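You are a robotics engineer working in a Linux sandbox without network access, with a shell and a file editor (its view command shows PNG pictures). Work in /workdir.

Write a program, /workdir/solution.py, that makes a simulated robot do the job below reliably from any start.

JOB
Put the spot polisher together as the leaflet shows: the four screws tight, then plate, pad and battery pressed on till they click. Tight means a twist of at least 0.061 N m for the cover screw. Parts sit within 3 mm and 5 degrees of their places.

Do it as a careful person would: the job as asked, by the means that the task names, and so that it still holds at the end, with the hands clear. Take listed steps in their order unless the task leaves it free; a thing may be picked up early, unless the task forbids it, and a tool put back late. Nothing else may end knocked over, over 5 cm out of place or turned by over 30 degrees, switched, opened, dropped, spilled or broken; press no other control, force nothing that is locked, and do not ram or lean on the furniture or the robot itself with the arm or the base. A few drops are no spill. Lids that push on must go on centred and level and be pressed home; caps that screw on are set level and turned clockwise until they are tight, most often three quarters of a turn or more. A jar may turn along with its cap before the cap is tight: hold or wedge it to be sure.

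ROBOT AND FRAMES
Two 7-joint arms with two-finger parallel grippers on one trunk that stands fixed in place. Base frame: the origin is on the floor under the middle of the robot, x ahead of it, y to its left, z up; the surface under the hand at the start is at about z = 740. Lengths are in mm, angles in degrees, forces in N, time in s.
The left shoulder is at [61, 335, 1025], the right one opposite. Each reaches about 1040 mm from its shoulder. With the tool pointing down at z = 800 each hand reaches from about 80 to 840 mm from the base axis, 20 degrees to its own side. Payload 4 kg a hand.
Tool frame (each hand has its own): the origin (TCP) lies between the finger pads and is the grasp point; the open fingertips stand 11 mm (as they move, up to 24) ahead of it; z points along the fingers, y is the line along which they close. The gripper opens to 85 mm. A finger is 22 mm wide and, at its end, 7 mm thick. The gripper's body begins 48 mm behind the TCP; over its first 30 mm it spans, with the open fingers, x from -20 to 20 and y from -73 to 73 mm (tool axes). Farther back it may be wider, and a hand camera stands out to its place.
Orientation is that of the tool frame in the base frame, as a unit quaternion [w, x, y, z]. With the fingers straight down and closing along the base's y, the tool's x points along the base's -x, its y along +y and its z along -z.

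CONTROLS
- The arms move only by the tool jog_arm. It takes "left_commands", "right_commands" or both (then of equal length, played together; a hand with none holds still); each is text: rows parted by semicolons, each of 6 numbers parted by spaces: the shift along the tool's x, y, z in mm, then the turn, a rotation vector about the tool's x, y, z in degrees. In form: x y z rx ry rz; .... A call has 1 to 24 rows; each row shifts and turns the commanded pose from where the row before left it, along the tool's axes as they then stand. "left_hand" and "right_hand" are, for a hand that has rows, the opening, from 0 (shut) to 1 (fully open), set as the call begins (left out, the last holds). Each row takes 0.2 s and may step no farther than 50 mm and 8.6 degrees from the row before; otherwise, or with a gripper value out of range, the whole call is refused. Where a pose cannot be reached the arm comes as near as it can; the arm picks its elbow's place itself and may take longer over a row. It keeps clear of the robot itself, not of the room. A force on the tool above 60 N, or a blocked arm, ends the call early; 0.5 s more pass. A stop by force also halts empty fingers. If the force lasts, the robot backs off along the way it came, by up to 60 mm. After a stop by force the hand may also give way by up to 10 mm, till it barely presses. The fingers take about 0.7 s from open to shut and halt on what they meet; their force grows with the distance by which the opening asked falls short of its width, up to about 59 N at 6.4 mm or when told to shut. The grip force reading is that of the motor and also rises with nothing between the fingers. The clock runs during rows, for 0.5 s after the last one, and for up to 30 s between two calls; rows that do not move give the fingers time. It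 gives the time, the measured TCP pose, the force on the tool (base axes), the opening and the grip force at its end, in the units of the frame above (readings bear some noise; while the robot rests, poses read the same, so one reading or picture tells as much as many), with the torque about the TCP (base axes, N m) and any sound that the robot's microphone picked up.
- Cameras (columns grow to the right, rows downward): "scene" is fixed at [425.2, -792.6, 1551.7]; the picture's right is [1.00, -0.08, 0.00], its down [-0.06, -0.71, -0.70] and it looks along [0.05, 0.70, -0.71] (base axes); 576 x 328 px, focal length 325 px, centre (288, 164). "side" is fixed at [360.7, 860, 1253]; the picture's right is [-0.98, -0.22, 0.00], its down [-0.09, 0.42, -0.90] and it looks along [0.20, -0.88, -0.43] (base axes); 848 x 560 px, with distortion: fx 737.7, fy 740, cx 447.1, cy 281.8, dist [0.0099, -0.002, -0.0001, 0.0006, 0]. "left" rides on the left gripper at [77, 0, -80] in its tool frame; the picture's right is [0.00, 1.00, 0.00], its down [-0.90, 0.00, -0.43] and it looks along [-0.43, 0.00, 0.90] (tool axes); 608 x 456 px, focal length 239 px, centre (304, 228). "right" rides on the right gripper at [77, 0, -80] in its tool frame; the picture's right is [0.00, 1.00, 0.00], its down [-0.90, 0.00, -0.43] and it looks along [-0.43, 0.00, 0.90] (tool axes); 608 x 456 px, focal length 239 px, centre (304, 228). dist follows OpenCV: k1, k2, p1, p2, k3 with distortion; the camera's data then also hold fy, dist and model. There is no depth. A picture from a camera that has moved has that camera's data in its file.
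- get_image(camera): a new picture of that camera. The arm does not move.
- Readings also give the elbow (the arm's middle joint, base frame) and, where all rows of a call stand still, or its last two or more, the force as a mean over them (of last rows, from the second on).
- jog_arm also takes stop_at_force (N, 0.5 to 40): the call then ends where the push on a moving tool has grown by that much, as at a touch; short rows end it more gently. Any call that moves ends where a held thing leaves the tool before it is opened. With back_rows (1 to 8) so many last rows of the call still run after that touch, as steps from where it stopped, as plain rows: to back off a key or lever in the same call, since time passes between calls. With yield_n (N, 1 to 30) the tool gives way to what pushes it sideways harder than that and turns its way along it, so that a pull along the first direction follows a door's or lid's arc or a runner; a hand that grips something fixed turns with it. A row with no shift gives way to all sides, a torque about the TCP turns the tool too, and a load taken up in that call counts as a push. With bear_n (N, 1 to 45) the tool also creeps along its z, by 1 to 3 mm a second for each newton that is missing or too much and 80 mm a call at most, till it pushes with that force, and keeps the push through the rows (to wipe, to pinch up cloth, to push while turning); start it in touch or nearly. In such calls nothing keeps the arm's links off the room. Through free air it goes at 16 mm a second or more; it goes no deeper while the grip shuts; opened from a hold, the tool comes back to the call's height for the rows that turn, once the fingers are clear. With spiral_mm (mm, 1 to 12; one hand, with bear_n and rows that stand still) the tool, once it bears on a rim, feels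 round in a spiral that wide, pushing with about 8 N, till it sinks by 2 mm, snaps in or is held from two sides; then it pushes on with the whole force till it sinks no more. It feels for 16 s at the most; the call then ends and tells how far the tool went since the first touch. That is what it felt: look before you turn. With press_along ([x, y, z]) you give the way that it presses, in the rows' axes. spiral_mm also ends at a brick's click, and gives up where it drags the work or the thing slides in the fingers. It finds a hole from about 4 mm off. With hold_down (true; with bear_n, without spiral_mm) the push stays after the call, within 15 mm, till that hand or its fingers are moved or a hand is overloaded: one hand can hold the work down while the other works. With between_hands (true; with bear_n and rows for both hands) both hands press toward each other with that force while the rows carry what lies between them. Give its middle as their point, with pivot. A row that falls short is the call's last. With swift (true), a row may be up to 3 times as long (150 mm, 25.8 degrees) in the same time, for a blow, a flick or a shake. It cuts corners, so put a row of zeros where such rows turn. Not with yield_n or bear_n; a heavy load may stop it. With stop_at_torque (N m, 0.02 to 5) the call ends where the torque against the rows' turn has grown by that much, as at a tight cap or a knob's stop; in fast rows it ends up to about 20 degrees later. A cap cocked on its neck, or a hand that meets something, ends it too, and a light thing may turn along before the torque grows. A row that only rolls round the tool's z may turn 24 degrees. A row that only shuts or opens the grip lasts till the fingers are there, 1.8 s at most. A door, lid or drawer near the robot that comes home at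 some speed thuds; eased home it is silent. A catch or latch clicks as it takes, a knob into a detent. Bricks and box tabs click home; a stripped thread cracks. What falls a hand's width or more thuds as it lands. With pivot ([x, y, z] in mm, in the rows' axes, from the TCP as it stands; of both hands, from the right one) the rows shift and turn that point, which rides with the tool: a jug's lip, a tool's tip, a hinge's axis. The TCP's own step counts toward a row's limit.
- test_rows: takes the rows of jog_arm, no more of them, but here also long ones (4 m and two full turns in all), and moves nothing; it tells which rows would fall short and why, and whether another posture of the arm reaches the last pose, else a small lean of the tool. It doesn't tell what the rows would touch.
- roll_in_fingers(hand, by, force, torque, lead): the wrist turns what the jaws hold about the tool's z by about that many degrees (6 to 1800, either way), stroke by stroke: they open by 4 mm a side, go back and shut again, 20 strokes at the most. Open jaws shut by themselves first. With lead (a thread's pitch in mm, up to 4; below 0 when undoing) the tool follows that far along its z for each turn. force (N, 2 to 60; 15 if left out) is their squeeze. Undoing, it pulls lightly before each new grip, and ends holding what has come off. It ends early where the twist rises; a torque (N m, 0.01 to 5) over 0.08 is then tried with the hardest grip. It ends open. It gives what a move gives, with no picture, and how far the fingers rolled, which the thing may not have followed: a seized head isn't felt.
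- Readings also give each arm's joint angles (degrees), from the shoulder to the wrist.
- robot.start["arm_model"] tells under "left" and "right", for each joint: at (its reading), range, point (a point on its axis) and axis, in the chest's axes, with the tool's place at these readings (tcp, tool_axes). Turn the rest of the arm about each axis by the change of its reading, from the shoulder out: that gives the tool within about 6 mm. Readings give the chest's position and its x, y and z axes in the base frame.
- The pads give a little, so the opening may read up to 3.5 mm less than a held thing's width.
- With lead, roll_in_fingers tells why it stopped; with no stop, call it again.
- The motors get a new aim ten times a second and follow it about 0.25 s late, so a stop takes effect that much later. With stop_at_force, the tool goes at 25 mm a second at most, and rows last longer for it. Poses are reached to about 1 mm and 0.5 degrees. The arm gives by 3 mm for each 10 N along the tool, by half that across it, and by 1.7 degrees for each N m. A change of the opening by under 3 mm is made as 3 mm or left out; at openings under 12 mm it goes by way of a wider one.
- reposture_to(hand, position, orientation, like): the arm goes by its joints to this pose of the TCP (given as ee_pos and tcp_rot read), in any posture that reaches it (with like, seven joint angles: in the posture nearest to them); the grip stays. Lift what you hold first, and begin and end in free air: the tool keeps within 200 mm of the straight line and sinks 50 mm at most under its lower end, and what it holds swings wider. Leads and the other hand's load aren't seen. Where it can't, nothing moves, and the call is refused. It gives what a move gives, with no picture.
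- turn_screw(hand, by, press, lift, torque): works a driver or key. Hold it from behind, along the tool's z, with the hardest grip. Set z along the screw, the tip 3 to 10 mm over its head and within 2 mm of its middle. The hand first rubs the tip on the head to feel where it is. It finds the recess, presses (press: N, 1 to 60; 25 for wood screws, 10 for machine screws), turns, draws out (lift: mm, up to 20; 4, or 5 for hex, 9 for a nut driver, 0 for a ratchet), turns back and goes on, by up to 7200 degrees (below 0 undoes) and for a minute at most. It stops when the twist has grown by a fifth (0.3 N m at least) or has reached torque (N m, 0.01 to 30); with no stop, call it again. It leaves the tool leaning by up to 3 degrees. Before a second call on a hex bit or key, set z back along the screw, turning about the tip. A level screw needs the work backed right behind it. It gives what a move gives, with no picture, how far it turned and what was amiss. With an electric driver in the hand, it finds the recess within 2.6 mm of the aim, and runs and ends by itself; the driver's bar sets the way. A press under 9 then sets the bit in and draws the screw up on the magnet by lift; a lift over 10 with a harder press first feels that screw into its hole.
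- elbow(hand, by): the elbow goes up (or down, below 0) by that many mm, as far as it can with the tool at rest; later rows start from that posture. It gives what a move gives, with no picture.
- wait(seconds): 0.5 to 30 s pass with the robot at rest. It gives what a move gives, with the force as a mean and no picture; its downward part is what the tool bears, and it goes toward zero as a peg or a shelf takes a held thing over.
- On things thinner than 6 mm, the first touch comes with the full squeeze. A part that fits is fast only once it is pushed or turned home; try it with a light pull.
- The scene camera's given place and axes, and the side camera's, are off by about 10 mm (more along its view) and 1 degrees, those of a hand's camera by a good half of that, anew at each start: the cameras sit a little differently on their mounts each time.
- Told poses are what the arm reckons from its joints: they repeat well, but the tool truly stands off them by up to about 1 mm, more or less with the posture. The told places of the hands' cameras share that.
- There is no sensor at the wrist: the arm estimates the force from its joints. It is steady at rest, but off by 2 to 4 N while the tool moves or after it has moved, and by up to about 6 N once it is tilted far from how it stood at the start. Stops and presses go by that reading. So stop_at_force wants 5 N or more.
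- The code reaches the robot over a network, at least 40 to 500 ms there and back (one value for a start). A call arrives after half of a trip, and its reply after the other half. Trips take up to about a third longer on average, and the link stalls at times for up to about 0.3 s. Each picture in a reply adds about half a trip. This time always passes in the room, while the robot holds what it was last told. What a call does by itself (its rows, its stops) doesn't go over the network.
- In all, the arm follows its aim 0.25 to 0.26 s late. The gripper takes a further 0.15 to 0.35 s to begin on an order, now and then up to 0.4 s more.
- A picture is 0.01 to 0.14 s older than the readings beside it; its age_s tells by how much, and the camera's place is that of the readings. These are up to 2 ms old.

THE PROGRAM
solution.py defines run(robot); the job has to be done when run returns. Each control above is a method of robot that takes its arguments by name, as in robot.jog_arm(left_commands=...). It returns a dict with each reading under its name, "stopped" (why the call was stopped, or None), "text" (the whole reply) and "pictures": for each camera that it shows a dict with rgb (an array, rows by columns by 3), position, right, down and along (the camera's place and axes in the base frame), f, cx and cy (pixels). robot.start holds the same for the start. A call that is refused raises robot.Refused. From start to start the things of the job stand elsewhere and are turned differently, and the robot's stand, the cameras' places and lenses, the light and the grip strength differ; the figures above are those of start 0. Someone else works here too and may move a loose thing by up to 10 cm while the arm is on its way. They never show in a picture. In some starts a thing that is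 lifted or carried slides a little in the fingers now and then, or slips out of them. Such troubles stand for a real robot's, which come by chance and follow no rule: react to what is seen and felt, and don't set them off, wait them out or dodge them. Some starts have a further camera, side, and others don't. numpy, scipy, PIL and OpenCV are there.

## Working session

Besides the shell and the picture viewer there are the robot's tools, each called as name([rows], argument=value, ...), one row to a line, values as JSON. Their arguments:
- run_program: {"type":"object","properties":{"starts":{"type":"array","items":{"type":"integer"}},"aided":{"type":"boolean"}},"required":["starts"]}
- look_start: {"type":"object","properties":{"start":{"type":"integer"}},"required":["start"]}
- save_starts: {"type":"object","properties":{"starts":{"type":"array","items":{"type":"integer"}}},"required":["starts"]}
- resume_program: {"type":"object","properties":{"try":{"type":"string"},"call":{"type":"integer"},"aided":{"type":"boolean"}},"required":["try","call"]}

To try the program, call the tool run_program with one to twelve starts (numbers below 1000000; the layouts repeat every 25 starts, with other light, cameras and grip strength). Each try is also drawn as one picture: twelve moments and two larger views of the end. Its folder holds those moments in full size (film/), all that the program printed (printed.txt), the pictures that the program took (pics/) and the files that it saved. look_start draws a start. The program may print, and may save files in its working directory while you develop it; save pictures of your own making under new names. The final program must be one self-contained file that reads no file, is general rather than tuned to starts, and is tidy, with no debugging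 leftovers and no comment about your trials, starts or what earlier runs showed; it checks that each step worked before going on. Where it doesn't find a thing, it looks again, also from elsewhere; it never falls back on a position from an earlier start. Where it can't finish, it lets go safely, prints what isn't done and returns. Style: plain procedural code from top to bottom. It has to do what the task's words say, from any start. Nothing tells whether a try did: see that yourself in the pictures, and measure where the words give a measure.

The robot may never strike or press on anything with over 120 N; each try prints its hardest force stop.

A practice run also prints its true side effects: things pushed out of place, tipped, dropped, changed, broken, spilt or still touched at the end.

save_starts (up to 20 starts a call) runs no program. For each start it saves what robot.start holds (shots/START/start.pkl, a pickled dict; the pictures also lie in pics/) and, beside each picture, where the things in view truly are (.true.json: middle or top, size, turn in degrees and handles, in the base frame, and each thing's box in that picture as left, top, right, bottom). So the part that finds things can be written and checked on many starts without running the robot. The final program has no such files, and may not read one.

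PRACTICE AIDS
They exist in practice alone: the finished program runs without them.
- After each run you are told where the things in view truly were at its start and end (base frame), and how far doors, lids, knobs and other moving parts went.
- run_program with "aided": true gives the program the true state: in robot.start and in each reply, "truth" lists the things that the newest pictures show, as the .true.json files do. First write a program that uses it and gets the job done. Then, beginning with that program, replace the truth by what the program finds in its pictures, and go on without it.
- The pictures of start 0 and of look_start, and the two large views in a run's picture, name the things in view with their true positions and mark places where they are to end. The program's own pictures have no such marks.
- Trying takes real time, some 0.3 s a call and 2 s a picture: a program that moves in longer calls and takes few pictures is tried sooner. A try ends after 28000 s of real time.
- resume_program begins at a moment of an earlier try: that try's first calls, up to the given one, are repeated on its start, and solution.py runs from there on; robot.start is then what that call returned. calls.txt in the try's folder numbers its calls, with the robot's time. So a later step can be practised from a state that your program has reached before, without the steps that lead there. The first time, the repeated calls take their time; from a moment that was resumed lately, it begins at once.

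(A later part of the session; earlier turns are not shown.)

View /workdir/tmp/a.png

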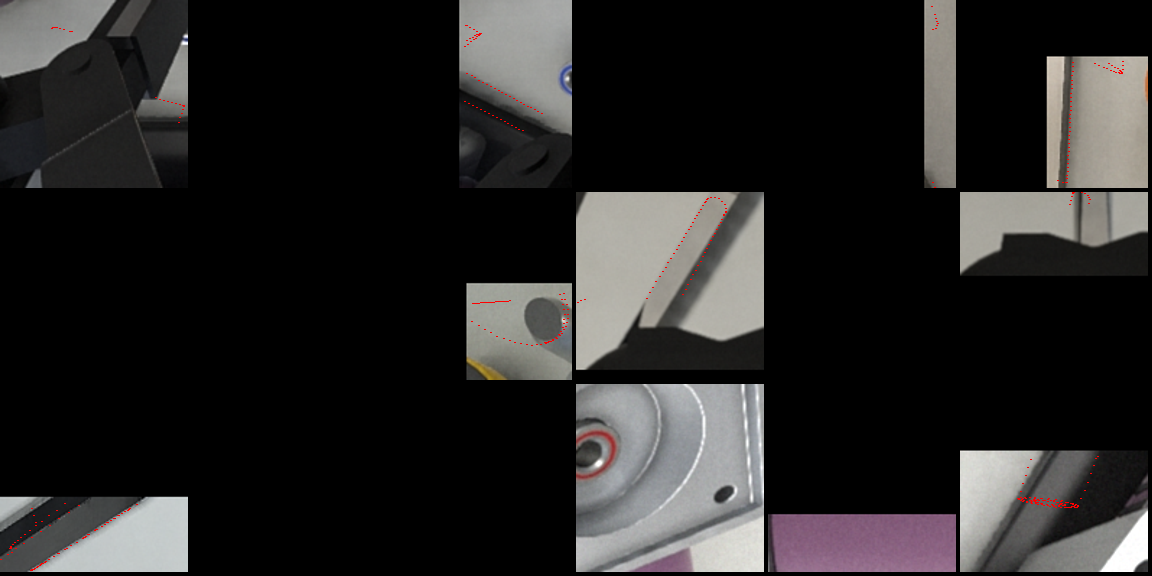

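```bash
cd /workdir && ls && wc -l src/* dev/*
```

```text
dev
pics
runs
shots
solution.py
src
start0
tmp
    88 src/10_head.py
   241 src/15_shapes.py
   104 src/20_arm.py
   337 src/30_sight.py
    98 src/40_survey.py
   173 src/45_ways.py
   211 src/50_plan.py
   303 src/60_work.py
    42 dev/an.py
    48 dev/base.py
     7 dev/build.py
    54 dev/dims.py
    38 dev/exp1.py
    32 dev/exp2.py
    23 dev/exp3.py
    15 dev/exp4.py
    12 dev/exp5.py
    42 dev/exp_survey.py
   101 dev/log.py
    64 dev/meas.py
    10 dev/mo.py
    80 dev/off.py
    31 dev/tplan.py
    23 dev/tsurvey.py
    67 dev/xh.py
  2244 total
```

```bash
cd /workdir && cat src/10_head.py src/15_shapes.py
```

```text
"""Assembles the spot polisher. Lengths are in mm, angles in degrees, poses are 4 x 4 matrices."""
import functools
import itertools

import cv2
import numpy as np
from scipy.spatial.transform import Rotation

HANDS = ("left", "right")
SIDE = {"left": 1, "right": -1}
UP = np.array([0.0, 0.0, 1.0])
DOWN = np.diag([-1.0, 1.0, -1.0, 1.0])
S = {}


class Trouble(Exception):
    """A step did not work out, but may be tried again."""


class Lost(Exception):
    """The job cannot go on."""


# ---------------------------------------------------------------- poses

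def shift(x=0.0, y=0.0, z=0.0):
    T = np.eye(4)
    T[:3, 3] = x, y, z
    return T


def turn(x=0.0, y=0.0, z=0.0):
    T = np.eye(4)
    T[:3, :3] = cv2.Rodrigues(np.radians([x, y, z], dtype=float))[0]
    return T


def nudge(step):
    return shift(*step[:3]) @ turn(*step[3:])


def inv(T):
    out = np.eye(4)
    out[:3, :3] = T[:3, :3].T
    out[:3, 3] = -T[:3, :3].T @ T[:3, 3]
    return out


def carry(T, points):
    return np.asarray(points, float) @ T[:3, :3].T + T[:3, 3]


def rotvec(T):
    return Rotation.from_matrix(T[:3, :3]).as_rotvec(degrees=True)


def norm(v):
    return np.sqrt(np.sum(np.square(v), axis=-1))


def unit(v):
    return v / (norm(v)[..., None] + 1e-9)


def wrap(angle, period=360.0):
    return (angle + period / 2) % period - period / 2


def heading(v):
    return np.degrees(np.arctan2(v[1], v[0]))


def angle_between(a, b):
    return np.degrees(np.arccos(np.clip(unit(a) @ unit(b), -1, 1)))


def swing(a, b):
    """The shortest turn that takes direction a to direction b."""
    return turn(*(unit(np.cross(a, b)) * angle_between(a, b)))


def apart(A, B):
    return norm(A[:3, 3] - B[:3, 3]), norm(rotvec(inv(A) @ B))


def tool_pose(place, yaw, lean=0.0):
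    """Fingers down, camera on the side that yaw names, fingers leaning toward that side by lean."""
    return shift(*place) @ turn(z=yaw) @ turn(y=-lean) @ turn(z=180) @ DOWN


# ---------------------------------------------------------------- shapes

PAINTS = {  # log red/green, log blue/green and log brightness against the table, and the spread of the last
    "steel": (0.0, 0.01, -0.3, 0.7), "black": (0.0, 0.0, -1.6, 0.95), "paper": (0.02, -0.04, 0.0, 0.3),
    "red": (0.42, 0.02, -0.5, 0.6), "blue": (-0.06, 0.33, -0.4, 0.6), "yellow": (0.15, -0.65, -0.5, 0.55),
    "brass": (0.16, -0.5, -0.45, 0.55), "orange": (0.53, -0.7, -0.55, 0.45), "purple": (0.25, 0.21, -0.85, 0.7),
    "beige": (0.05, -0.12, -0.2, 0.4), "wood": (0.2, -0.31, -0.4, 0.4)}


def box(paint, low, high, hx, hy, x=0.0, y=0.0, corner=0.5, rough=False, step=2.0):
    """An upright prism. A rough one only stands in for a shape whose edges lie elsewhere."""
    return dict(paint=list(PAINTS).index(paint), low=low, high=high, half=np.array([hx, hy]), middle=np.array([x, y]),
                corner=corner, rough=rough, step=step, hole=False)


def disc(paint, low, high, radius, x=0.0, y=0.0, **options):
    return box(paint, low, high, radius, radius, x, y, radius, **options)


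def hole(prism):
    """Cuts the prism out, and all above it; one that begins at height 0 goes right through."""
    return dict(prism, hole=True)


def prism_gap(prism, x, y, z):
    (hx, hy), corner = prism["half"].tolist(), prism["corner"]
    u = np.abs(x - float(prism["middle"][0])) - (hx - corner)
    v = np.abs(y - float(prism["middle"][1])) - (hy - corner)
    side = np.sqrt(np.maximum(u, 0) ** 2 + np.maximum(v, 0) ** 2) + np.minimum(np.maximum(u, v), 0) - corner
    if prism["hole"] and prism["low"] == 0:
        return side
    lid = prism["low"] - z if prism["hole"] else np.maximum(prism["low"] - z, z - prism["high"])
    return np.sqrt(np.maximum(side, 0) ** 2 + np.maximum(lid, 0) ** 2) + np.minimum(np.maximum(side, lid), 0)


def solid_gap(prisms, points):
    """Signed distance of the points from the solid."""
    x, y, z = np.ascontiguousarray(points.T, dtype=np.float32)
    gaps = np.full(len(points), 1e3, np.float32)
    for prism in prisms:
        own = prism_gap(prism, x, y, z)
        gaps = np.maximum(gaps, -own) if prism["hole"] else np.minimum(gaps, own)
    return gaps


def owner(prisms, points):
    """The last prism on whose surface each point lies, or -1 off the solid's surface."""
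    touched = np.array([np.abs(prism_gap(prism, *points.T)) < 0.1 for prism in prisms])
    last = len(prisms) - 1 - np.argmax(touched[::-1], axis=0)
    return np.where(np.abs(solid_gap(prisms, points)) < 0.1, last, -1)


def extreme(prism, normals):
    """The points of a prism's outline that lie farthest along the normals."""
    return prism["middle"] + np.sign(normals) * (prism["half"] - prism["corner"]) + prism["corner"] * normals


def outline(prism):
    """Evenly spaced points round a prism, and their tangents."""
    angles = np.radians(np.arange(2.5, 363, 5))
    loop = extreme(prism, np.c_[np.cos(angles), np.sin(angles)])
    length = np.r_[0, np.cumsum(norm(np.diff(loop, axis=0)))]
    marks = np.linspace(0, length[-1], max(16, int(length[-1] / prism["step"])), endpoint=False)
    here, ahead, behind = (np.stack([np.interp((marks + lead) % length[-1], length, c) for c in loop.T], axis=1)
                           for lead in (0, 0.3, -0.3))
    return here, unit(ahead - behind)


def lift(points, z):
    return np.c_[points, np.full(len(points), z)]


def levels(low, high, step):
    return np.linspace(low, high, int((high - low) / step) + 2)


def build(prisms, cues=(), turns=24, lies=(0,), **facts):
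    """A shape: its prisms, points on its skin and on its creases, and what else is known of it."""
    skin, creases = [], [np.zeros((0, 6))]
    for prism in prisms:
        loop, tangents = outline(prism)
        grid = np.stack(np.meshgrid(*(levels(m - h, m + h, prism["step"])
                                      for m, h in zip(prism["middle"], prism["half"]))), axis=-1).reshape(-1, 2)
        grid = grid[prism_gap(prism, *grid.T, prism["low"]) < 0.01]
        skin += [lift(loop, z) for z in levels(prism["low"], prism["high"], prism["step"])]
        for z in prism["low"], prism["high"]:
            skin.append(lift(grid, z))
            if not prism["rough"]:
                creases.append(np.c_[lift(loop, z), lift(tangents, 0)])
    skin, creases = np.vstack(skin), np.vstack(creases)
    owners = owner(prisms, skin)
    skin, owners = skin[owners >= 0], owners[owners >= 0]
    paints = np.array([prism["paint"] for prism in prisms] + [-1])
    across = 0.5 * np.cross(creases[:, 3:], UP)
    outer, here, inner = (paints[owner(prisms, creases[:, :3] + k * across)] for k in (1, 0, -1))
    low, high = skin.min(axis=0), skin.max(axis=0)
    return dict(facts, cues=cues, turns=turns, lies=lies, prisms=prisms, skin=skin, owners=owners, paints=paints[owners], middle=(low + high) / 2,
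                size=high - low, creases=creases[(here >= 0) & ((outer != inner) | (outer < 0))],
                bounds=box("steel", low[2], high[2], *(high - low)[:2] / 2, *(high + low)[:2] / 2))


def gap(thing, points, near=12.0):
    """Signed distance of the points from a thing; beyond near it is only a lower bound."""
    local = carry(inv(thing["pose"]), points)
    gaps = solid_gap([thing["shape"]["bounds"]], local)
    close = gaps < near
    if close.any():
        gaps[close] = solid_gap(thing["shape"]["prisms"], local[close])
    return gaps


def hidden(points, eye, things):
    """Which points the things hide from the eye."""
    blocked = np.zeros(len(points), bool)
    for thing in things:
        shape, T = thing["shape"], inv(thing["pose"])
        starts, rays = carry(T, points), carry(T, eye) - carry(T, points)
        ways = unit(rays) + 1e-9
        walls = (shape["middle"] + np.array([-0.5, 0.5])[:, None, None] * shape["size"] - starts) / ways
        enter, leave = np.maximum(walls.min(axis=0).max(axis=1), 1), np.minimum(walls.max(axis=0).min(axis=1), norm(rays) - 45)
        crossing = np.flatnonzero((enter < leave) & ~blocked)
        if len(crossing):
            shares = np.linspace(enter[crossing], leave[crossing], 30).T
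            probes = starts[crossing, None] + shares[..., None] * ways[crossing, None]
            blocked[crossing] = (solid_gap(shape["prisms"], probes.reshape(-1, 3)).reshape(-1, 30) < -0.25).any(axis=1)
    return blocked


def edges(shape, eye):
    """Points and tangents of a shape's creases and of the sides that the eye sees edge-on."""
    found = [shape["creases"]]
    for prism in shape["prisms"]:
        if prism["hole"] or prism["rough"] or prism_gap(prism, eye[0], eye[1], prism["low"]) < 3:
            continue
        for sign in 1, -1:
            place = prism["middle"]
            for _ in range(3):
                place = extreme(prism, sign * unit(np.array([eye[1] - place[1], place[0] - eye[0]])))
            found.append([[*place, z, 0, 0, 1] for z in levels(prism["low"], prism["high"], prism["step"])])
    found = np.vstack(found)
    return found[np.abs(solid_gap(shape["prisms"], found[:, :3])) < 0.1]


def tip_reach(width):
    """How far the fingertips stand ahead of the TCP at an opening."""
    return float(np.sqrt(57.15 ** 2 - (width / 2 - 5.87) ** 2) - 32.84)


@functools.lru_cache(None)
def gripper(width):
    h, tip = width / 2, tip_reach(width)
    prisms = [box("black", -95, -48, 20, 62 + width / 8, rough=True, step=8), disc("black", -128, -78, 39, rough=True, step=9),
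              box("black", -120, -79, 13, 16, -40, rough=True, step=8), box("black", -125, -78, 20, 17, 82, rough=True, step=8),
              box("black", -175, -126, 66, 46, 19, rough=True, step=12), disc("black", -370, -175, 50, rough=True, step=18)]
    for side in 1, -1:
        prisms += [box("black", -50, tip - 37.5, 15, 16, 0, side * (h + 16), rough=True, step=6),
                   box("black", tip - 37.5, tip - 14, 8, 3, 0, side * (h + 10), rough=True, step=3.5),
                   box("black", tip - 14, tip - 7, 6, 1.5, 0, side * (h + 8.5), rough=True, step=3.5),
                   box("black", tip - 37.5, tip - 1.5, 11, 3.5, 0, side * (h + 3.5), rough=True, step=3.5),
                   box("black", tip - 1.5, tip, 9.5, 3.5, 0, side * (h + 3.5), rough=True, step=3.5)]
    return build(prisms)


def fingers(tool, width):
    """The two finger pads as the camera sees them, with their rounded ends."""
    half = width / 2 + 0.25
    pads = [box("black", z, z + 7, 11, 18.75, 0, tip_reach(width) - 18.75, corner=3.4, step=1.5) for z in (half, -half - 7)]
    return dict(shape=build(pads), pose=tool @ turn(x=90))


def bearing(colour, radius, height, band, bore):
    return [disc("steel", 0, height, radius), disc(colour, 0, height, band[1]), disc("steel", 0, height, band[0]),
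            hole(disc("steel", 0, height, bore))]


def corners(x, y):
    return [(x, y), (-x, y), (-x, -y), (x, -y)]


def grip(width, low, high, heights, spins=range(0, 360, 15), offset=0.0):
    """Where the fingers may close: on a stretch of the part's height, from the given sides."""
    return dict(width=width, low=low, high=high, heights=heights, spins=list(spins), offset=offset)


SCREW_PLACES = corners(27, 27)
SHAPES = {
    "body": build(
        [box("black", 0, 4, 50, 162, y=-107, corner=3), box("purple", 4, 64, 30, 44, y=-81, rough=True),
         box("black", 4, 58, 25, 31, y=-155, rough=True), box("steel", 4, 22, 42, 6, y=-108, rough=True),
         box("purple", 8, 56, 31, 35, y=-220, corner=6), hole(box("black", 36, 56, 9.3, 13.3, y=-220)),
         box("steel", 8, 66, 38, 38, corner=6), hole(box("steel", 63, 66, 34.4, 34.4, corner=3)), hole(disc("steel", 49, 63, 24)),
         hole(disc("steel", 42, 49, 9.8)), *(hole(disc("black", 45, 63, 2.6, *at)) for at in SCREW_PLACES)],
        ["purple"], turns=1),
    "key stand": build(
        [box("wood", 0, 11, 48, 85, corner=3), disc("wood", 11, 40, 8, 25, -45), disc("black", 40, 95, 2.2, 25, -45),
         box("red", 95, 110, 7.5, 39.5, 25, -45, corner=4), *(hole(disc("black", 0, 11, 2.7, -25, y)) for y in (-60, -20, 20, 60))],
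        ["wood"], turns=1),
    "block": build(
        [box("wood", 0, 22, 36, 85, corner=3), hole(disc("black", 3, 22, 4.3, y=45)), hole(box("wood", 3, 22, 9.6, 13.6, y=-35))],
        ["wood"], turns=1),
    "leaflet": build([box("paper", 0, 300, 1.5, 210, step=3)], ["paper"], turns=1, lies=[30], printed=True),
    "red bearing": build(
        bearing("red", 9.4, 11.8, (5.5, 8.3), 4.2), ["red"], reversible=True,
        seat=shift(z=42), drops=[2, 3.5], grips=[grip(19, 0, 11.5, [7.5])]),
    "spindle": build(
        [disc("steel", 0, 9, 3.9), disc("steel", 9, 16, 21.4), disc("steel", 16, 79, 4.9)], ["steel"], lies=[0, 30, 105],
        seat=shift(z=45), grips=[grip(10, 17, 78, [45, 65])]),
    "cover": build(
        [box("steel", 0, 6, 33.5, 33.5, corner=3), disc("steel", 6, 8.5, 23.5), disc("steel", 8.5, 21.3, 15.4),
         hole(disc("steel", 15, 21.3, 11.6)), hole(disc("steel", 0, 15, 5.7)), *(hole(disc("steel", 0, 6, 2.7, *at)) for at in SCREW_PLACES)],
        ["steel"], turns=4, seat=shift(z=63), grips=[grip(31, 9, 21, [15]), grip(67, 0, 6, [3], range(0, 360, 90))]),
    "screw": build(
        [disc("black", 0, 18, 2.4, step=1.2), disc("black", 18, 23, 4.1, step=1.2)], ["black"], lies=[84, 84, 0],
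        seat=shift(z=56), places=SCREW_PLACES, thread=5, drops=[4, 6], grips=[grip(8.5, 18, 23, [20.5]), grip(5, 1, 5, [3])]),
    "blue bearing": build(
        bearing("blue", 10.9, 13.8, (6.6, 9.5), 5.2), ["blue"], reversible=True,
        seat=shift(z=78), drops=[1.5, 3], grips=[grip(22, 0, 13.5, [8.5])]),
    "spacer": build(
        [disc("steel", 0, 9, 8.9), hole(disc("steel", 0, 9, 5.2))], ["steel"], reversible=True,
        seat=shift(z=92), grips=[grip(18, 0, 9, [4.5])]),
    "counterweight": build(
        [disc("brass", 0, 11.8, 19.8), hole(box("brass", 0, 11.8, 16, 24, -8)), disc("brass", 0, 11.8, 10.8), hole(disc("brass", 0, 11.8, 5.4))],
        ["brass"], turns=1, reversible=True, seat=shift(z=101) @ turn(z=-90),
        grips=[grip(31, 0, 11.8, [6], range(-120, -59, 15), 4.5), grip(31, 0, 11.8, [6], range(60, 121, 15), -4.5)]),
    "shroud": build(
        [disc("purple", 0, 42, 27.9), hole(disc("purple", 0, 42, 24))], ["purple"], reversible=True,
        seat=shift(z=69), grips=[grip(56, 0, 42, [28])]),
    "plate": build(
        [disc("black", 0, 13.5, 10), disc("yellow", 13.5, 22.5, 24.7), disc("black", 22.5, 23.7, 23.1), disc("black", 23.7, 31, 2.7)],
        ["yellow"], seat=shift(z=114), click=1, press=(13, 23.7), grips=[grip(50, 13.5, 22.5, [18]), grip(5.6, 24, 31, [28])]),
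    "pad": build(
        [disc("steel", 0, 4, 27.7), disc("orange", 4, 21.6, 27.9), hole(disc("black", 0, 21.6, 4.4))],
        ["orange"], seat=shift(z=137), click=2, press=(0, 21.6), soft=35, grips=[grip(56, 0, 21.6, [11])]),
    "battery": build(
        [box("black", 0, 19.5, 9, 13), box("purple", 19.5, 31.5, 25.3, 33.2, corner=2), box("beige", 31.5, 57.6, 25.3, 33.2, corner=3),
         box("beige", 57.6, 59, 23.5, 31.5, corner=3, rough=True)],
        ["purple", "beige"], turns=2, seat=shift(0, -220, 39), click=12, press=(0, 59),
        grips=[grip(51, 20, 57, [44], (90, 270)), grip(66.5, 20, 57, [44], (0, 180))]),
}
```

```bash
cd /workdir && cat src/20_arm.py src/30_sight.py
```

```text
# ---------------------------------------------------------------- arms

def posture(hand, T):
    """Shoulder-to-wrist distance, forearm roll, wrist bend and hand roll with the elbow up."""
    z = T[:3, 2]
    span = T[:3, 3] - 309.5 * z - S["shoulder"][hand]
    reach = norm(span)
    along = min((reach ** 2 + 420.8 ** 2 - 314.3 ** 2) / (2 * reach), 420.0)
    hinge = unit(np.cross(UP, span))
    elbow = (along * span + np.sqrt(420.8 ** 2 - along ** 2) * np.cross(span, hinge)) / reach
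    forearm = unit(span - elbow)
    bend_axis = unit(np.cross(forearm, z))
    roll = heading([bend_axis @ -T[:3, 1], bend_axis @ -T[:3, 0]])
    return reach, angle_between(hinge, bend_axis), angle_between(forearm, z), roll


def strain(hand, T):
    """How awkward a pose is for an arm; infinite where it is out of reach."""
    reach, forearm_roll, bend, roll = posture(hand, T)
    wrist = T[:3, 3] - 309.5 * T[:3, 2]
    if not (330 < reach < 724 and forearm_roll < 100 and 22 < bend < 111 and wrist[0] > 230):
        return np.inf
    return (roll / 150) ** 4 + (forearm_roll / 100) ** 2 + max(0, reach - 680) / 60


def call(name, **args):
    try:
        reply = getattr(S["robot"], name)(**args)
    except S["robot"].Refused as refusal:
        raise Trouble("a move was refused: %s" % refusal)
    S["reading"].update({k: v for k, v in reply.items() if k.startswith(HANDS)})
    S["clicked"] |= "snap" in str(reply.get("heard"))
    return reply


def where(hand):
    w, x, y, z = S["reading"][hand + "_tcp_rot"]
    T = shift(*S["offset"][hand] + S["reading"][hand + "_ee_pos"])
    T[:3, :3] = Rotation.from_quat([x, y, z, w]).as_matrix()
    return T


def opening(hand):
    return S["reading"][hand + "_grip_width"]


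def jog(hand, poses, width=None, **options):
    """Plays the poses as rows. Gives the last reply; it is marked as stopped if the arm fell short."""
    for first in range(0, len(poses), 24):
        stops = [S["aim"][hand], *poses[first:first + 24]]
        steps = [inv(A) @ B for A, B in zip(stops, stops[1:])]
        args = {hand + "_commands": "; ".join(" ".join("%.3f" % v for v in (*T[:3, 3], *rotvec(T))) for T in steps), **options}
        if width is not None and first == 0:
            args[hand + "_hand"] = float(np.clip(width / 85, 0, 1))
        reply = call("jog_arm", **args)
        S["aim"][hand] = stops[-1]
        if reply["stopped"] or "out of reach" in reply["text"]:
            S["aim"][hand] = where(hand)
            return dict(reply, stopped=reply["stopped"] or "out of reach")
    return reply


def stay(hand, width=None, rows=1, **options):
    return jog(hand, [S["aim"][hand]] * rows, width, **options)


def resync(hand, T):
    """In free air, brings the reckoned aim back to the pose at which the tool is found."""
    off, twist = apart(T, S["aim"][hand])
    aim = T.copy() if twist > 0.4 else S["aim"][hand].copy()
    aim[:3, 3] = T[:3, 3] if off > 1 else (T[:3, 3] + S["aim"][hand][:3, 3]) / 2
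    S["aim"][hand] = aim


def between(A, B, stride=45.0, extra=0.0):
    """Poses along the straight way from A to B; extra adds whole turns about the vertical."""
    leans = [rotvec(swing(-UP, T[:3, 2])) for T in (A, B)]
    yaws = [heading((turn(*-lean) @ T)[:3, 0]) for lean, T in zip(leans, (A, B))]
    spin = wrap(yaws[1] - yaws[0]) + extra
    count = int(max(norm(B[:3, 3] - A[:3, 3]) / stride, np.hypot(norm(leans[1] - leans[0]), spin) / 7.5)) + 1
    return [turn(*(leans[0] + t * (leans[1] - leans[0]))) @ turn(z=yaws[0] + t * spin + 180) @ DOWN
            + shift(*(A[:3, 3] + t * (B[:3, 3] - A[:3, 3]))) - np.eye(4)
            for t in np.arange(1, count + 1) / count]


def way(hand, A, B, stride=45.0, roll=None):
    """The way from A to B on which the hand does not roll past its stop."""
    poses = between(A, B, stride)
    rolls = np.unwrap([posture(hand, A)[3] if roll is None else roll] + [posture(hand, T)[3] for T in poses], period=360)
    over = 360 * round((rolls[-1] - posture(hand, B)[3]) / 360)
    return between(A, B, stride, over) if over else poses


def hand_roll(hand):
    return SIDE[hand] * S["reading"][hand + "_joint angles"][6]


def move(hand, targets, stride=45.0, width=None, rests=0, **options):
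    """Goes through the targets on straight ways, and rests there for some rows. Gives the reply."""
    stops = [S["aim"][hand], *targets]
    poses = [T for A, B in zip(stops, stops[1:]) for T in between(A, B, stride)]
    return jog(hand, poses + poses[-1:] * rests, width, **options)


# ---------------------------------------------------------------- pictures

def paint_table():
    """For each paint and each colour of a balanced picture: how well they agree, from 0 to 1."""
    r, g, b = np.log((np.indices((64, 64, 64)).reshape(3, -1) + 0.5) / 40 + 0.04)
    table = []
    for name, (red, blue, bright, spread) in PAINTS.items():
        tint = np.array([red, blue])
        seen = np.c_[r - g, b - g]
        share = np.clip(seen @ tint / (tint @ tint + 1e-6), *((0.35, 3) if name in ("red", "blue") else (0.6, 1.6)))
        slack = 0.022 + 0.11 * share * norm(tint) + 0.01 / np.exp(g)
        table.append(np.exp(-0.5 * ((norm(seen - share[:, None] * tint) / slack) ** 2 + (((r + g + b) / 3 - bright) / spread) ** 4)))
    return np.array(table, np.float32)


AGREEMENT = paint_table()
MOUNT = shift(77, 0, -80) @ turn(y=-25.5) @ turn(z=90)


def told_pose(picture):
    T = shift(*picture["position"])
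    T[:3, :3] = Rotation.from_matrix(np.array([picture[k] for k in ("right", "down", "along")]).T).as_matrix()
    return T


def develop(hand, picture, width):
    """A view: the picture, its balanced colours, and the distance to its edges for each of eight directions."""
    light = cv2.GaussianBlur(np.asarray(picture["rgb"], np.float32) ** 2, (0, 0), 0.7)
    samples = light[:340:4, ::4].reshape(-1, 3)
    light *= 160 ** 2 / np.median(samples[samples[:, 1] > np.percentile(samples[:, 1], 35)], axis=0)
    image = np.sqrt(light)
    code = np.clip(image / 4, 0, 63).astype(np.int32) @ np.array([4096, 64, 1], np.int32)
    dx, dy = cv2.Sobel(image, -1, 1, 0), cv2.Sobel(image, -1, 0, 1)
    grain = float(np.median(np.hypot(dx, dy).max(axis=2)))
    limit = 14 + 1.5 * grain
    lines = cv2.Canny(dx.astype(np.int16), dy.astype(np.int16), limit, 1.8 * limit, L2gradient=True) > 0
    doubled = cv2.GaussianBlur(np.dstack([(dx * dx - dy * dy).sum(axis=2), 2 * (dx * dy).sum(axis=2)]), (0, 0), 0.7)
    normal = np.degrees(np.arctan2(doubled[..., 1], doubled[..., 0])) / 2
    gaps = np.array([cv2.distanceTransform(np.uint8(~(lines & (np.abs(wrap(normal - 22.5 * k, 180)) < 24))), cv2.DIST_L2, 5)
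                     for k in range(8)])
    told = shift(*S["offset"][hand] - S["bias"][hand]) @ told_pose(picture)
    tool = told @ inv(MOUNT)
    return dict(hand=hand, width=width, pose=told, tool=tool, f=picture["f"], centre=np.array([picture["cx"], picture["cy"]]) - 0.5,
                imprints={}, light=light, code=code, lines=lines, gaps=np.uint8(np.minimum(gaps * 8, 255)), limit=limit / 8,
                gripper=dict(shape=gripper(round(width)), pose=tool))


def camera(view):
    return view["pose"] @ S["lens"][view["hand"]]["pose"]


def pixels(view, local):
    return view["centre"] + view["f"] * local[..., :2] / np.maximum(local[..., 2:], 5.0)


def project(view, points):
    return pixels(view, carry(inv(camera(view)), points))


def in_frame(view, uv, margin=3):
    return ((uv > margin) & (uv < np.array(view["code"].shape[::-1]) - 1 - margin)).all(axis=-1)


def imprint(view, thing):
    """A thing's depth and its edges in a view, at half the picture's size."""
    key = id(thing["shape"]), thing["pose"].tobytes(), camera(view).tobytes()
    if key not in view["imprints"]:
        shape, T = thing["shape"], inv(camera(view)) @ thing["pose"]
        view["imprints"][key] = []
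        busy = np.array([prism["rough"] or "printed" in shape for prism in shape["prisms"]])[shape["owners"]]
        for points in shape["skin"], np.r_[shape["skin"][busy], edges(shape, inv(T)[:3, 3])[:, :3]]:
            local = carry(T, points)
            uv = pixels(view, local)
            shown = in_frame(view, uv, 0) & (local[:, 2] > 30)
            view["imprints"][key].append((tuple(np.int16(uv[shown, ::-1] / 2 + 0.25).T), np.float32(local[shown, 2])))
    return view["imprints"][key]


def backdrop(view, things):
    """Notes in the view how deep the known things lie at each pixel, and which edges they account for."""
    rows, columns = view["code"].shape
    depth, fresh = np.full((rows // 2, columns // 2), 1e4, np.float32), np.ones((rows // 2, columns // 2), np.float32)
    for thing in things:
        skin, lines = imprint(view, thing)
        np.minimum.at(depth, *skin)
        fresh[lines[0]] = 0.3
    view["depth"], view["fresh"] = (cv2.resize(cv2.erode(image, np.ones((3, 3))), (columns, rows), interpolation=cv2.INTER_NEAREST)
                                    for image in (depth, fresh))
    shape = view["gripper"]["shape"]
    local = carry(inv(camera(view)) @ view["tool"], shape["skin"])
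    for k in range(len(shape["prisms"])):
        own = local[(shape["owners"] == k) & (local[:, 2] > 35)]
        if len(own) > 2:
            hull = cv2.convexHull(np.int32(np.round(pixels(view, own))))
            cv2.fillConvexPoly(view["depth"], hull, 0.0)
            cv2.polylines(view["depth"], [hull], True, 0.0, 7)


# ---------------------------------------------------------------- fitting shapes to edges

def seen_edges(view, thing, others):
    """The edge points and tangents of a thing, in its own frame, that the view can show."""
    eye = camera(view)[:3, 3]
    found = edges(thing["shape"], carry(inv(thing["pose"]), eye))
    found = found[in_frame(view, project(view, carry(thing["pose"], found[:, :3])))]
    found = found[::len(found) // 700 + 1]
    if len(found):
        found = found[~hidden(carry(thing["pose"], found[:, :3]), eye, [thing, view["gripper"], *others])]
    return found


def trace(view, thing, found, reach):
    """For each edge point: how far off the picture's edge lies, how clear it is, and how a shift moves the point."""
    eye = camera(view)
    local = carry(inv(eye) @ thing["pose"], found[:, :3])
    uv = pixels(view, local)
    along = unit(pixels(view, carry(inv(eye) @ thing["pose"], found[:, :3] + 0.1 * found[:, 3:])) - uv)
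    across = np.c_[-along[:, 1], along[:, 0]]
    steps = np.arange(-reach - 1.0, reach + 1.01, 0.25)
    spots = np.float32(uv[:, None] + steps[:, None] * across[:, None])
    profile = sum(cv2.remap(view["light"], spots + np.float32(k * along[:, None]), None, cv2.INTER_LINEAR,
                            borderMode=cv2.BORDER_REPLICATE) for k in (-0.8, 0, 0.8)) / 3
    slope, contrast = (norm(p[:, 4:] - p[:, :-4]) / np.sqrt(3) for p in (profile, np.sqrt(profile)))
    steps = steps[2:-2]
    peaks = np.pad((slope[:, 1:-1] >= slope[:, :-2]) & (slope[:, 1:-1] >= slope[:, 2:]), ((0, 0), (1, 1)))
    clear = peaks * contrast / (contrast + 2 * view["limit"])
    best = np.argmax(clear * np.exp(-0.5 * (steps / reach) ** 2), axis=1)
    weights = (slope / 1000) ** 4 * np.exp(-0.5 * ((steps - steps[best][:, None]) / 0.6) ** 2)
    offsets = weights @ steps / (weights.sum(axis=1) + 1e-20)
    pull = np.c_[across, -(across * local[:, :2]).sum(axis=1) / local[:, 2]] * view["f"] / local[:, 2:]
    return offsets, clear[np.arange(len(best)), best], pull @ eye[:3, :3].T


def middle(thing):
    return carry(thing["pose"], thing["shape"]["middle"])


def pivot(frame):
    """The axes in which a frame's spread is given: a held thing's grip, else base axes for things."""
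    if "grip" in frame:
        return frame["grip"]
    return shift(*middle(frame)) if "shape" in frame else frame["pose"]


def adjust(sights, loose, others=(), reaches=(5, 3, 3, 2, 1.5, 1.5)):
    """Moves the loose frames, each within its spread, till the things lie on the edges in their views.

    sights holds (view, thing) pairs; loose holds (frame, spread) pairs, a frame being a thing, a view or a lens.
    """
    slots = {id(frame): slice(6 * k, 6 * k + 6) for k, (frame, _) in enumerate(loose)}
    spreads = np.concatenate([spread for _, spread in loose]) + 1e-4
    moved = np.zeros(len(spreads))
    for stage, reach in enumerate(reaches):
        if stage % 3 == 0:
            traced = [(view, thing, seen_edges(view, thing, [t for t in others if t is not thing])) for view, thing in sights]
        rows, offsets, weights = [], [], []
        for view, thing, found in traced:
            if len(found) < 6:
                continue
            off, clear, pull = trace(view, thing, found, reach)
            points, row = carry(thing["pose"], found[:, :3]), np.zeros((len(found), len(spreads)))
            for frame, T, sign in (thing, pivot(thing), 1), (S["lens"][view["hand"]], camera(view), -1), (view, pivot(view), -1):
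                if id(frame) in slots:
                    lever = np.radians(np.cross(points - T[:3, 3], pull))
                    row[:, slots[id(frame)]] = sign * np.c_[pull @ T[:3, :3], lever @ T[:3, :3]]
            rows.append(row)
            offsets.append(off)
            weights.append(clear ** 2 * min(1.0, 100 / len(found)))
        if not rows:
            return
        rows, offsets, weights = np.vstack(rows), np.concatenate(offsets), np.concatenate(weights)
        step = np.zeros(len(spreads))
        for _ in range(4):
            trust = weights / (1 + ((offsets - rows @ step) / (0.35 * reach)) ** 2) * min(1.0, 2 / reach) ** 2
            step = np.linalg.solve((rows.T * trust) @ rows + np.diag(spreads ** -2),
                                   (rows.T * trust) @ offsets - moved / spreads ** 2)
        moved += step
        for frame, _ in loose:
            frame["pose"] = pivot(frame) @ nudge(step[slots[id(frame)]]) @ inv(pivot(frame)) @ frame["pose"]


# ---------------------------------------------------------------- searching for shapes

HEIGHTS = np.linspace(0.994, -0.994, 170)
DIRECTIONS = np.c_[np.cos(2.39996 * np.arange(170)), np.sin(2.39996 * np.arange(170)), HEIGHTS / np.sqrt(1 - HEIGHTS ** 2)]
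DIRECTIONS = np.float32(unit(DIRECTIONS))
MARKS = 36
FLOOR = np.array([200.0, -700.0])


def some(rows, count, weights=None):
    return rows[S["rng"].choice(len(rows), count, len(rows) < count or weights is not None,
                                None if weights is None else weights / weights.sum())]


def evenly(rows, weights):
    return rows[np.searchsorted(np.cumsum(weights), (np.arange(MARKS) + 0.5) / MARKS * weights.sum())]


def sketch(shape, direction):
    """As seen from a direction: some edge points, their neighbours along the edge, some skin points and their paints."""
    eye, thing = shape["middle"] + direction * (200 + shape["size"].max()), [dict(shape=shape, pose=np.eye(4))]
    lines = some(edges(shape, eye), 8 * MARKS)
    lines = lines[~hidden(lines[:, :3], eye, thing)]
    flat, ways = np.cross(lines[:, :3], direction), unit(np.cross(lines[:, 3:], direction))
    crowd = (norm(flat[:, None] - flat) < 1 + shape["size"].max() / 40).sum(axis=1) * np.sqrt(((ways @ ways.T) ** 8).sum(axis=1) + 1)
    lines = evenly(lines, 1 / crowd)
    spots = some(np.arange(len(shape["skin"])), 8 * MARKS)
    facing = np.maximum(solid_gap(shape["prisms"], shape["skin"][spots] + 0.5 * direction), 0)
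    spots = evenly(spots, facing ** 2 * ~hidden(shape["skin"][spots], eye, thing) + 1e-9)
    return np.r_[lines[:, :3], shape["skin"][spots], lines[:, :3] + 0.5 * lines[:, 3:]], shape["paints"][spots]


def glance(views, shape, poses, slack):
    """How well each pose of a shape agrees with the views in edges and in colour; slack is in mm."""
    if "sketches" not in shape:
        shape["sketches"] = np.full((len(DIRECTIONS), 3 * MARKS, 3), np.nan, np.float32), np.zeros((len(DIRECTIONS), MARKS), int)
    points, paints = shape["sketches"]
    sums, counts = np.zeros((len(poses), 2)), np.zeros((len(poses), 2))
    for view in views:
        T = np.float32(inv(camera(view)) @ poses)
        middle = T[:, :3, :3] @ np.float32(shape["middle"]) + T[:, :3, 3]
        shown = np.flatnonzero(in_frame(view, pixels(view, middle), -shape["size"].max() / 2) & (middle[:, 2] > 30))
        T, scale = T[shown], view["f"] / middle[shown, 2:]
        picks = np.argmax(-(middle[shown, None] @ T[:, :3, :3])[:, 0] @ DIRECTIONS.T, axis=1)
        for k in np.unique(picks[np.isnan(points[picks, 0, 0])]):
            points[k], paints[k] = sketch(shape, DIRECTIONS[k])
        local = points[picks] @ T[:, :3, :3].transpose(0, 2, 1) + T[:, None, :3, 3]
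        uv = pixels(view, local)
        along, uv = uv[:, 2 * MARKS:] - uv[:, :MARKS], uv[:, :2 * MARKS]
        inside = in_frame(view, uv)
        at = np.where(inside, np.int32(uv[..., 1] + 0.5) * view["code"].shape[1] + np.int32(uv[..., 0] + 0.5), 0)
        seen = (inside & (view["depth"].ravel()[at] > local[:, :2 * MARKS, 2] - 9)) * np.minimum(scale, 2) / MARKS
        slant = np.int32(np.arctan2(along[..., 1], along[..., 0]) * (8 / np.pi) + 12.5) % 8
        misses = view["gaps"].reshape(8, -1)[slant, at[:, :MARKS]] / (8.8 + 8 * slack * scale)
        if shape.get("printed"):
            colours = view["gaps"].reshape(8, -1)[:, at[:, MARKS:]].min(axis=0) < 50
        else:
            colours = AGREEMENT[paints[picks], view["code"].ravel()[at[:, MARKS:]]]
            seen[:, MARKS:] *= np.where(paints[picks] > 1, 6, 1)
        marks = np.c_[view["fresh"].ravel()[at[:, :MARKS]] / (1 + misses ** 4), colours]
        sums[shown] += (marks * seen).reshape(-1, 2, MARKS).sum(axis=2)
        counts[shown] += seen.reshape(-1, 2, MARKS).sum(axis=2)
    lines, colours = (sums / (counts + 0.1)).T
    return lines * (0.25 + 0.75 * np.minimum(colours / 0.55, 1))


def merit(views, shape, pose):
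    """The agreement of one pose, marked down where poses beside it agree as well."""
    aside = [shift(*(0.45 * shape["size"].max() * turn(z=angle)[:3, 0])) @ pose for angle in heading(pose[:3, 2]) + np.arange(0, 360, 45)]
    own, *others = glance(views, shape, np.array([pose, *aside]), 0.7)
    return min(own, 2.5 * (own - max(others)))


def cells(points):
    return tuple(np.moveaxis(np.int32(np.clip((points[..., :2] - FLOOR) / 2, 0, (499, 699))), -1, 0))


def relief(things):
    """The height of the table and the things on it, in cells of 2 mm."""
    ground = np.full((500, 700), S["table"], np.float32)
    for thing in things:
        points = carry(thing["pose"], thing["shape"]["skin"])
        np.maximum.at(ground, cells(points), np.float32(points[:, 2]))
    return cv2.morphologyEx(ground, cv2.MORPH_CLOSE, np.ones((3, 3)))


def rest(shape, poses, ground):
    """Lets each pose down, or raises it, till the shape rests on the ground."""
    if "feet" not in shape:
        shape["feet"] = np.unique(shape["skin"][np.argmax(shape["skin"] @ DIRECTIONS.T, axis=0)], axis=0)
    feet = shape["feet"] @ poses[:, :3, :3].transpose(0, 2, 1) + poses[:, None, :3, 3]
    poses[:, 2, 3] += (ground[cells(feet)] - feet[..., 2]).max(axis=1)
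    return poses


def guesses(views, shape, count, tumbled, region):
    """Poses that put a point of the shape on a pixel of its colour, with the middle inside the region."""
    found = []
    for cue in shape["cues"]:
        paint, rays = list(PAINTS).index(cue), []
        for view in views:
            weights = AGREEMENT[paint, view["code"]] ** 2 * (view["depth"] > 0) * np.where(view["depth"] < 1e4, 0.3, 1)
            weights *= view["fresh"] ** 3
            if not any(PAINTS[cue][:2]) or cue == "paper":
                weights *= view["gaps"].min(axis=0) < 14
            v, u = np.nonzero(weights > 0.02)
            T = camera(view)
            ways = lift((np.c_[u, v] - view["centre"]) / view["f"], 1) @ T[:3, :3].T
            depth = np.minimum(view["depth"][v, u], (T[2, 3] - S["table"]) / np.maximum(-ways[:, 2], 0.05))
            spots = T[:3, 3] + ways * depth[:, None]
            inside = (np.abs(spots[:, :2] - region[0]) < region[1] + shape["size"].max()).all(axis=1)
            rays.append(np.c_[spots, ways / np.minimum(ways[:, 2:], -0.05), weights[v, u]][inside])
        rays = np.vstack(rays)
        if len(rays):
            rays = some(rays, count // len(shape["cues"]), rays[:, 6])
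            attitudes = Rotation.random(len(rays), S["rng"]) if tumbled else Rotation.from_euler(
                "yz", np.c_[S["rng"].choice(shape["lies"], len(rays)), S["rng"].uniform(0, 360, len(rays))], degrees=True)
            poses = np.tile(np.eye(4), (len(rays), 1, 1))
            poses[:, :3, :3] = attitudes.as_matrix()
            anchors = attitudes.apply(some(shape["skin"][shape["paints"] == paint], len(rays)))
            above = rest(shape, poses, np.zeros((500, 700)))[:, 2, 3] + anchors[:, 2]
            poses[:, :3, 3] = rays[:, :3] + rays[:, 3:6] * above[:, None] - anchors
            found.append(poses[(np.abs(poses[:, :2, :3] @ shape["middle"] + poses[:, :2, 3] - region[0]) < region[1]).all(axis=1)])
    return np.vstack(found) if found else np.zeros((0, 4, 4))


def shake(shape, poses, reach, tumbled):
    """The poses, each moved about by some reach."""
    sizes = reach * S["rng"].uniform(0.2, 1, (len(poses), 1))
    spins = S["rng"].normal(size=(len(poses), 3)) * sizes / (0.35 * shape["size"].max()) * (tumbled, tumbled, 1)
    out = poses.copy()
    out[:, :3, :3] = Rotation.from_rotvec(spins).as_matrix() @ poses[:, :3, :3]
    out[:, :3, 3] += (poses - out)[:, :3, :3] @ shape["middle"] + S["rng"].normal(size=(len(poses), 3)) * sizes
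    return out


def search(views, shape, others, tumbled, region):
    """The few poses of a shape, resting on the table or on the other things, that agree best with the views."""
    ground = cv2.erode(relief(others), np.ones((3, 3)))
    for view in views:
        backdrop(view, others)
    poses = guesses(views, shape, 12000 if tumbled else 3000, tumbled, region)
    if not len(poses):
        return []
    first = 2 + shape["size"].max() / 22
    for slack, keep in np.geomspace((first, 200 if tumbled else 70), (0.8, 14), 12 if tumbled else 7):
        poses = rest(shape, poses, ground)
        poses = poses[np.argsort(-glance(views, shape, poses, slack))]
        places = (poses[:, :2, :3] @ shape["middle"] + poses[:, :2, 3]) / (3 * first)
        kinds = np.c_[places, 1.5 * poses[:, :3, 2], poses[:, :2, 0] * (shape["turns"] < 5)]
        best = poses[np.sort(np.unique(np.round(kinds), axis=0, return_index=True)[1])[:int(keep)]]
        poses = np.vstack([best, shake(shape, np.repeat(best, 12, axis=0), slack, tumbled),
                           shake(shape, np.repeat(best[:8], 25, axis=0), slack, tumbled)])
    return sorted(best, key=lambda pose: -merit(views, shape, pose))[:3]
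```

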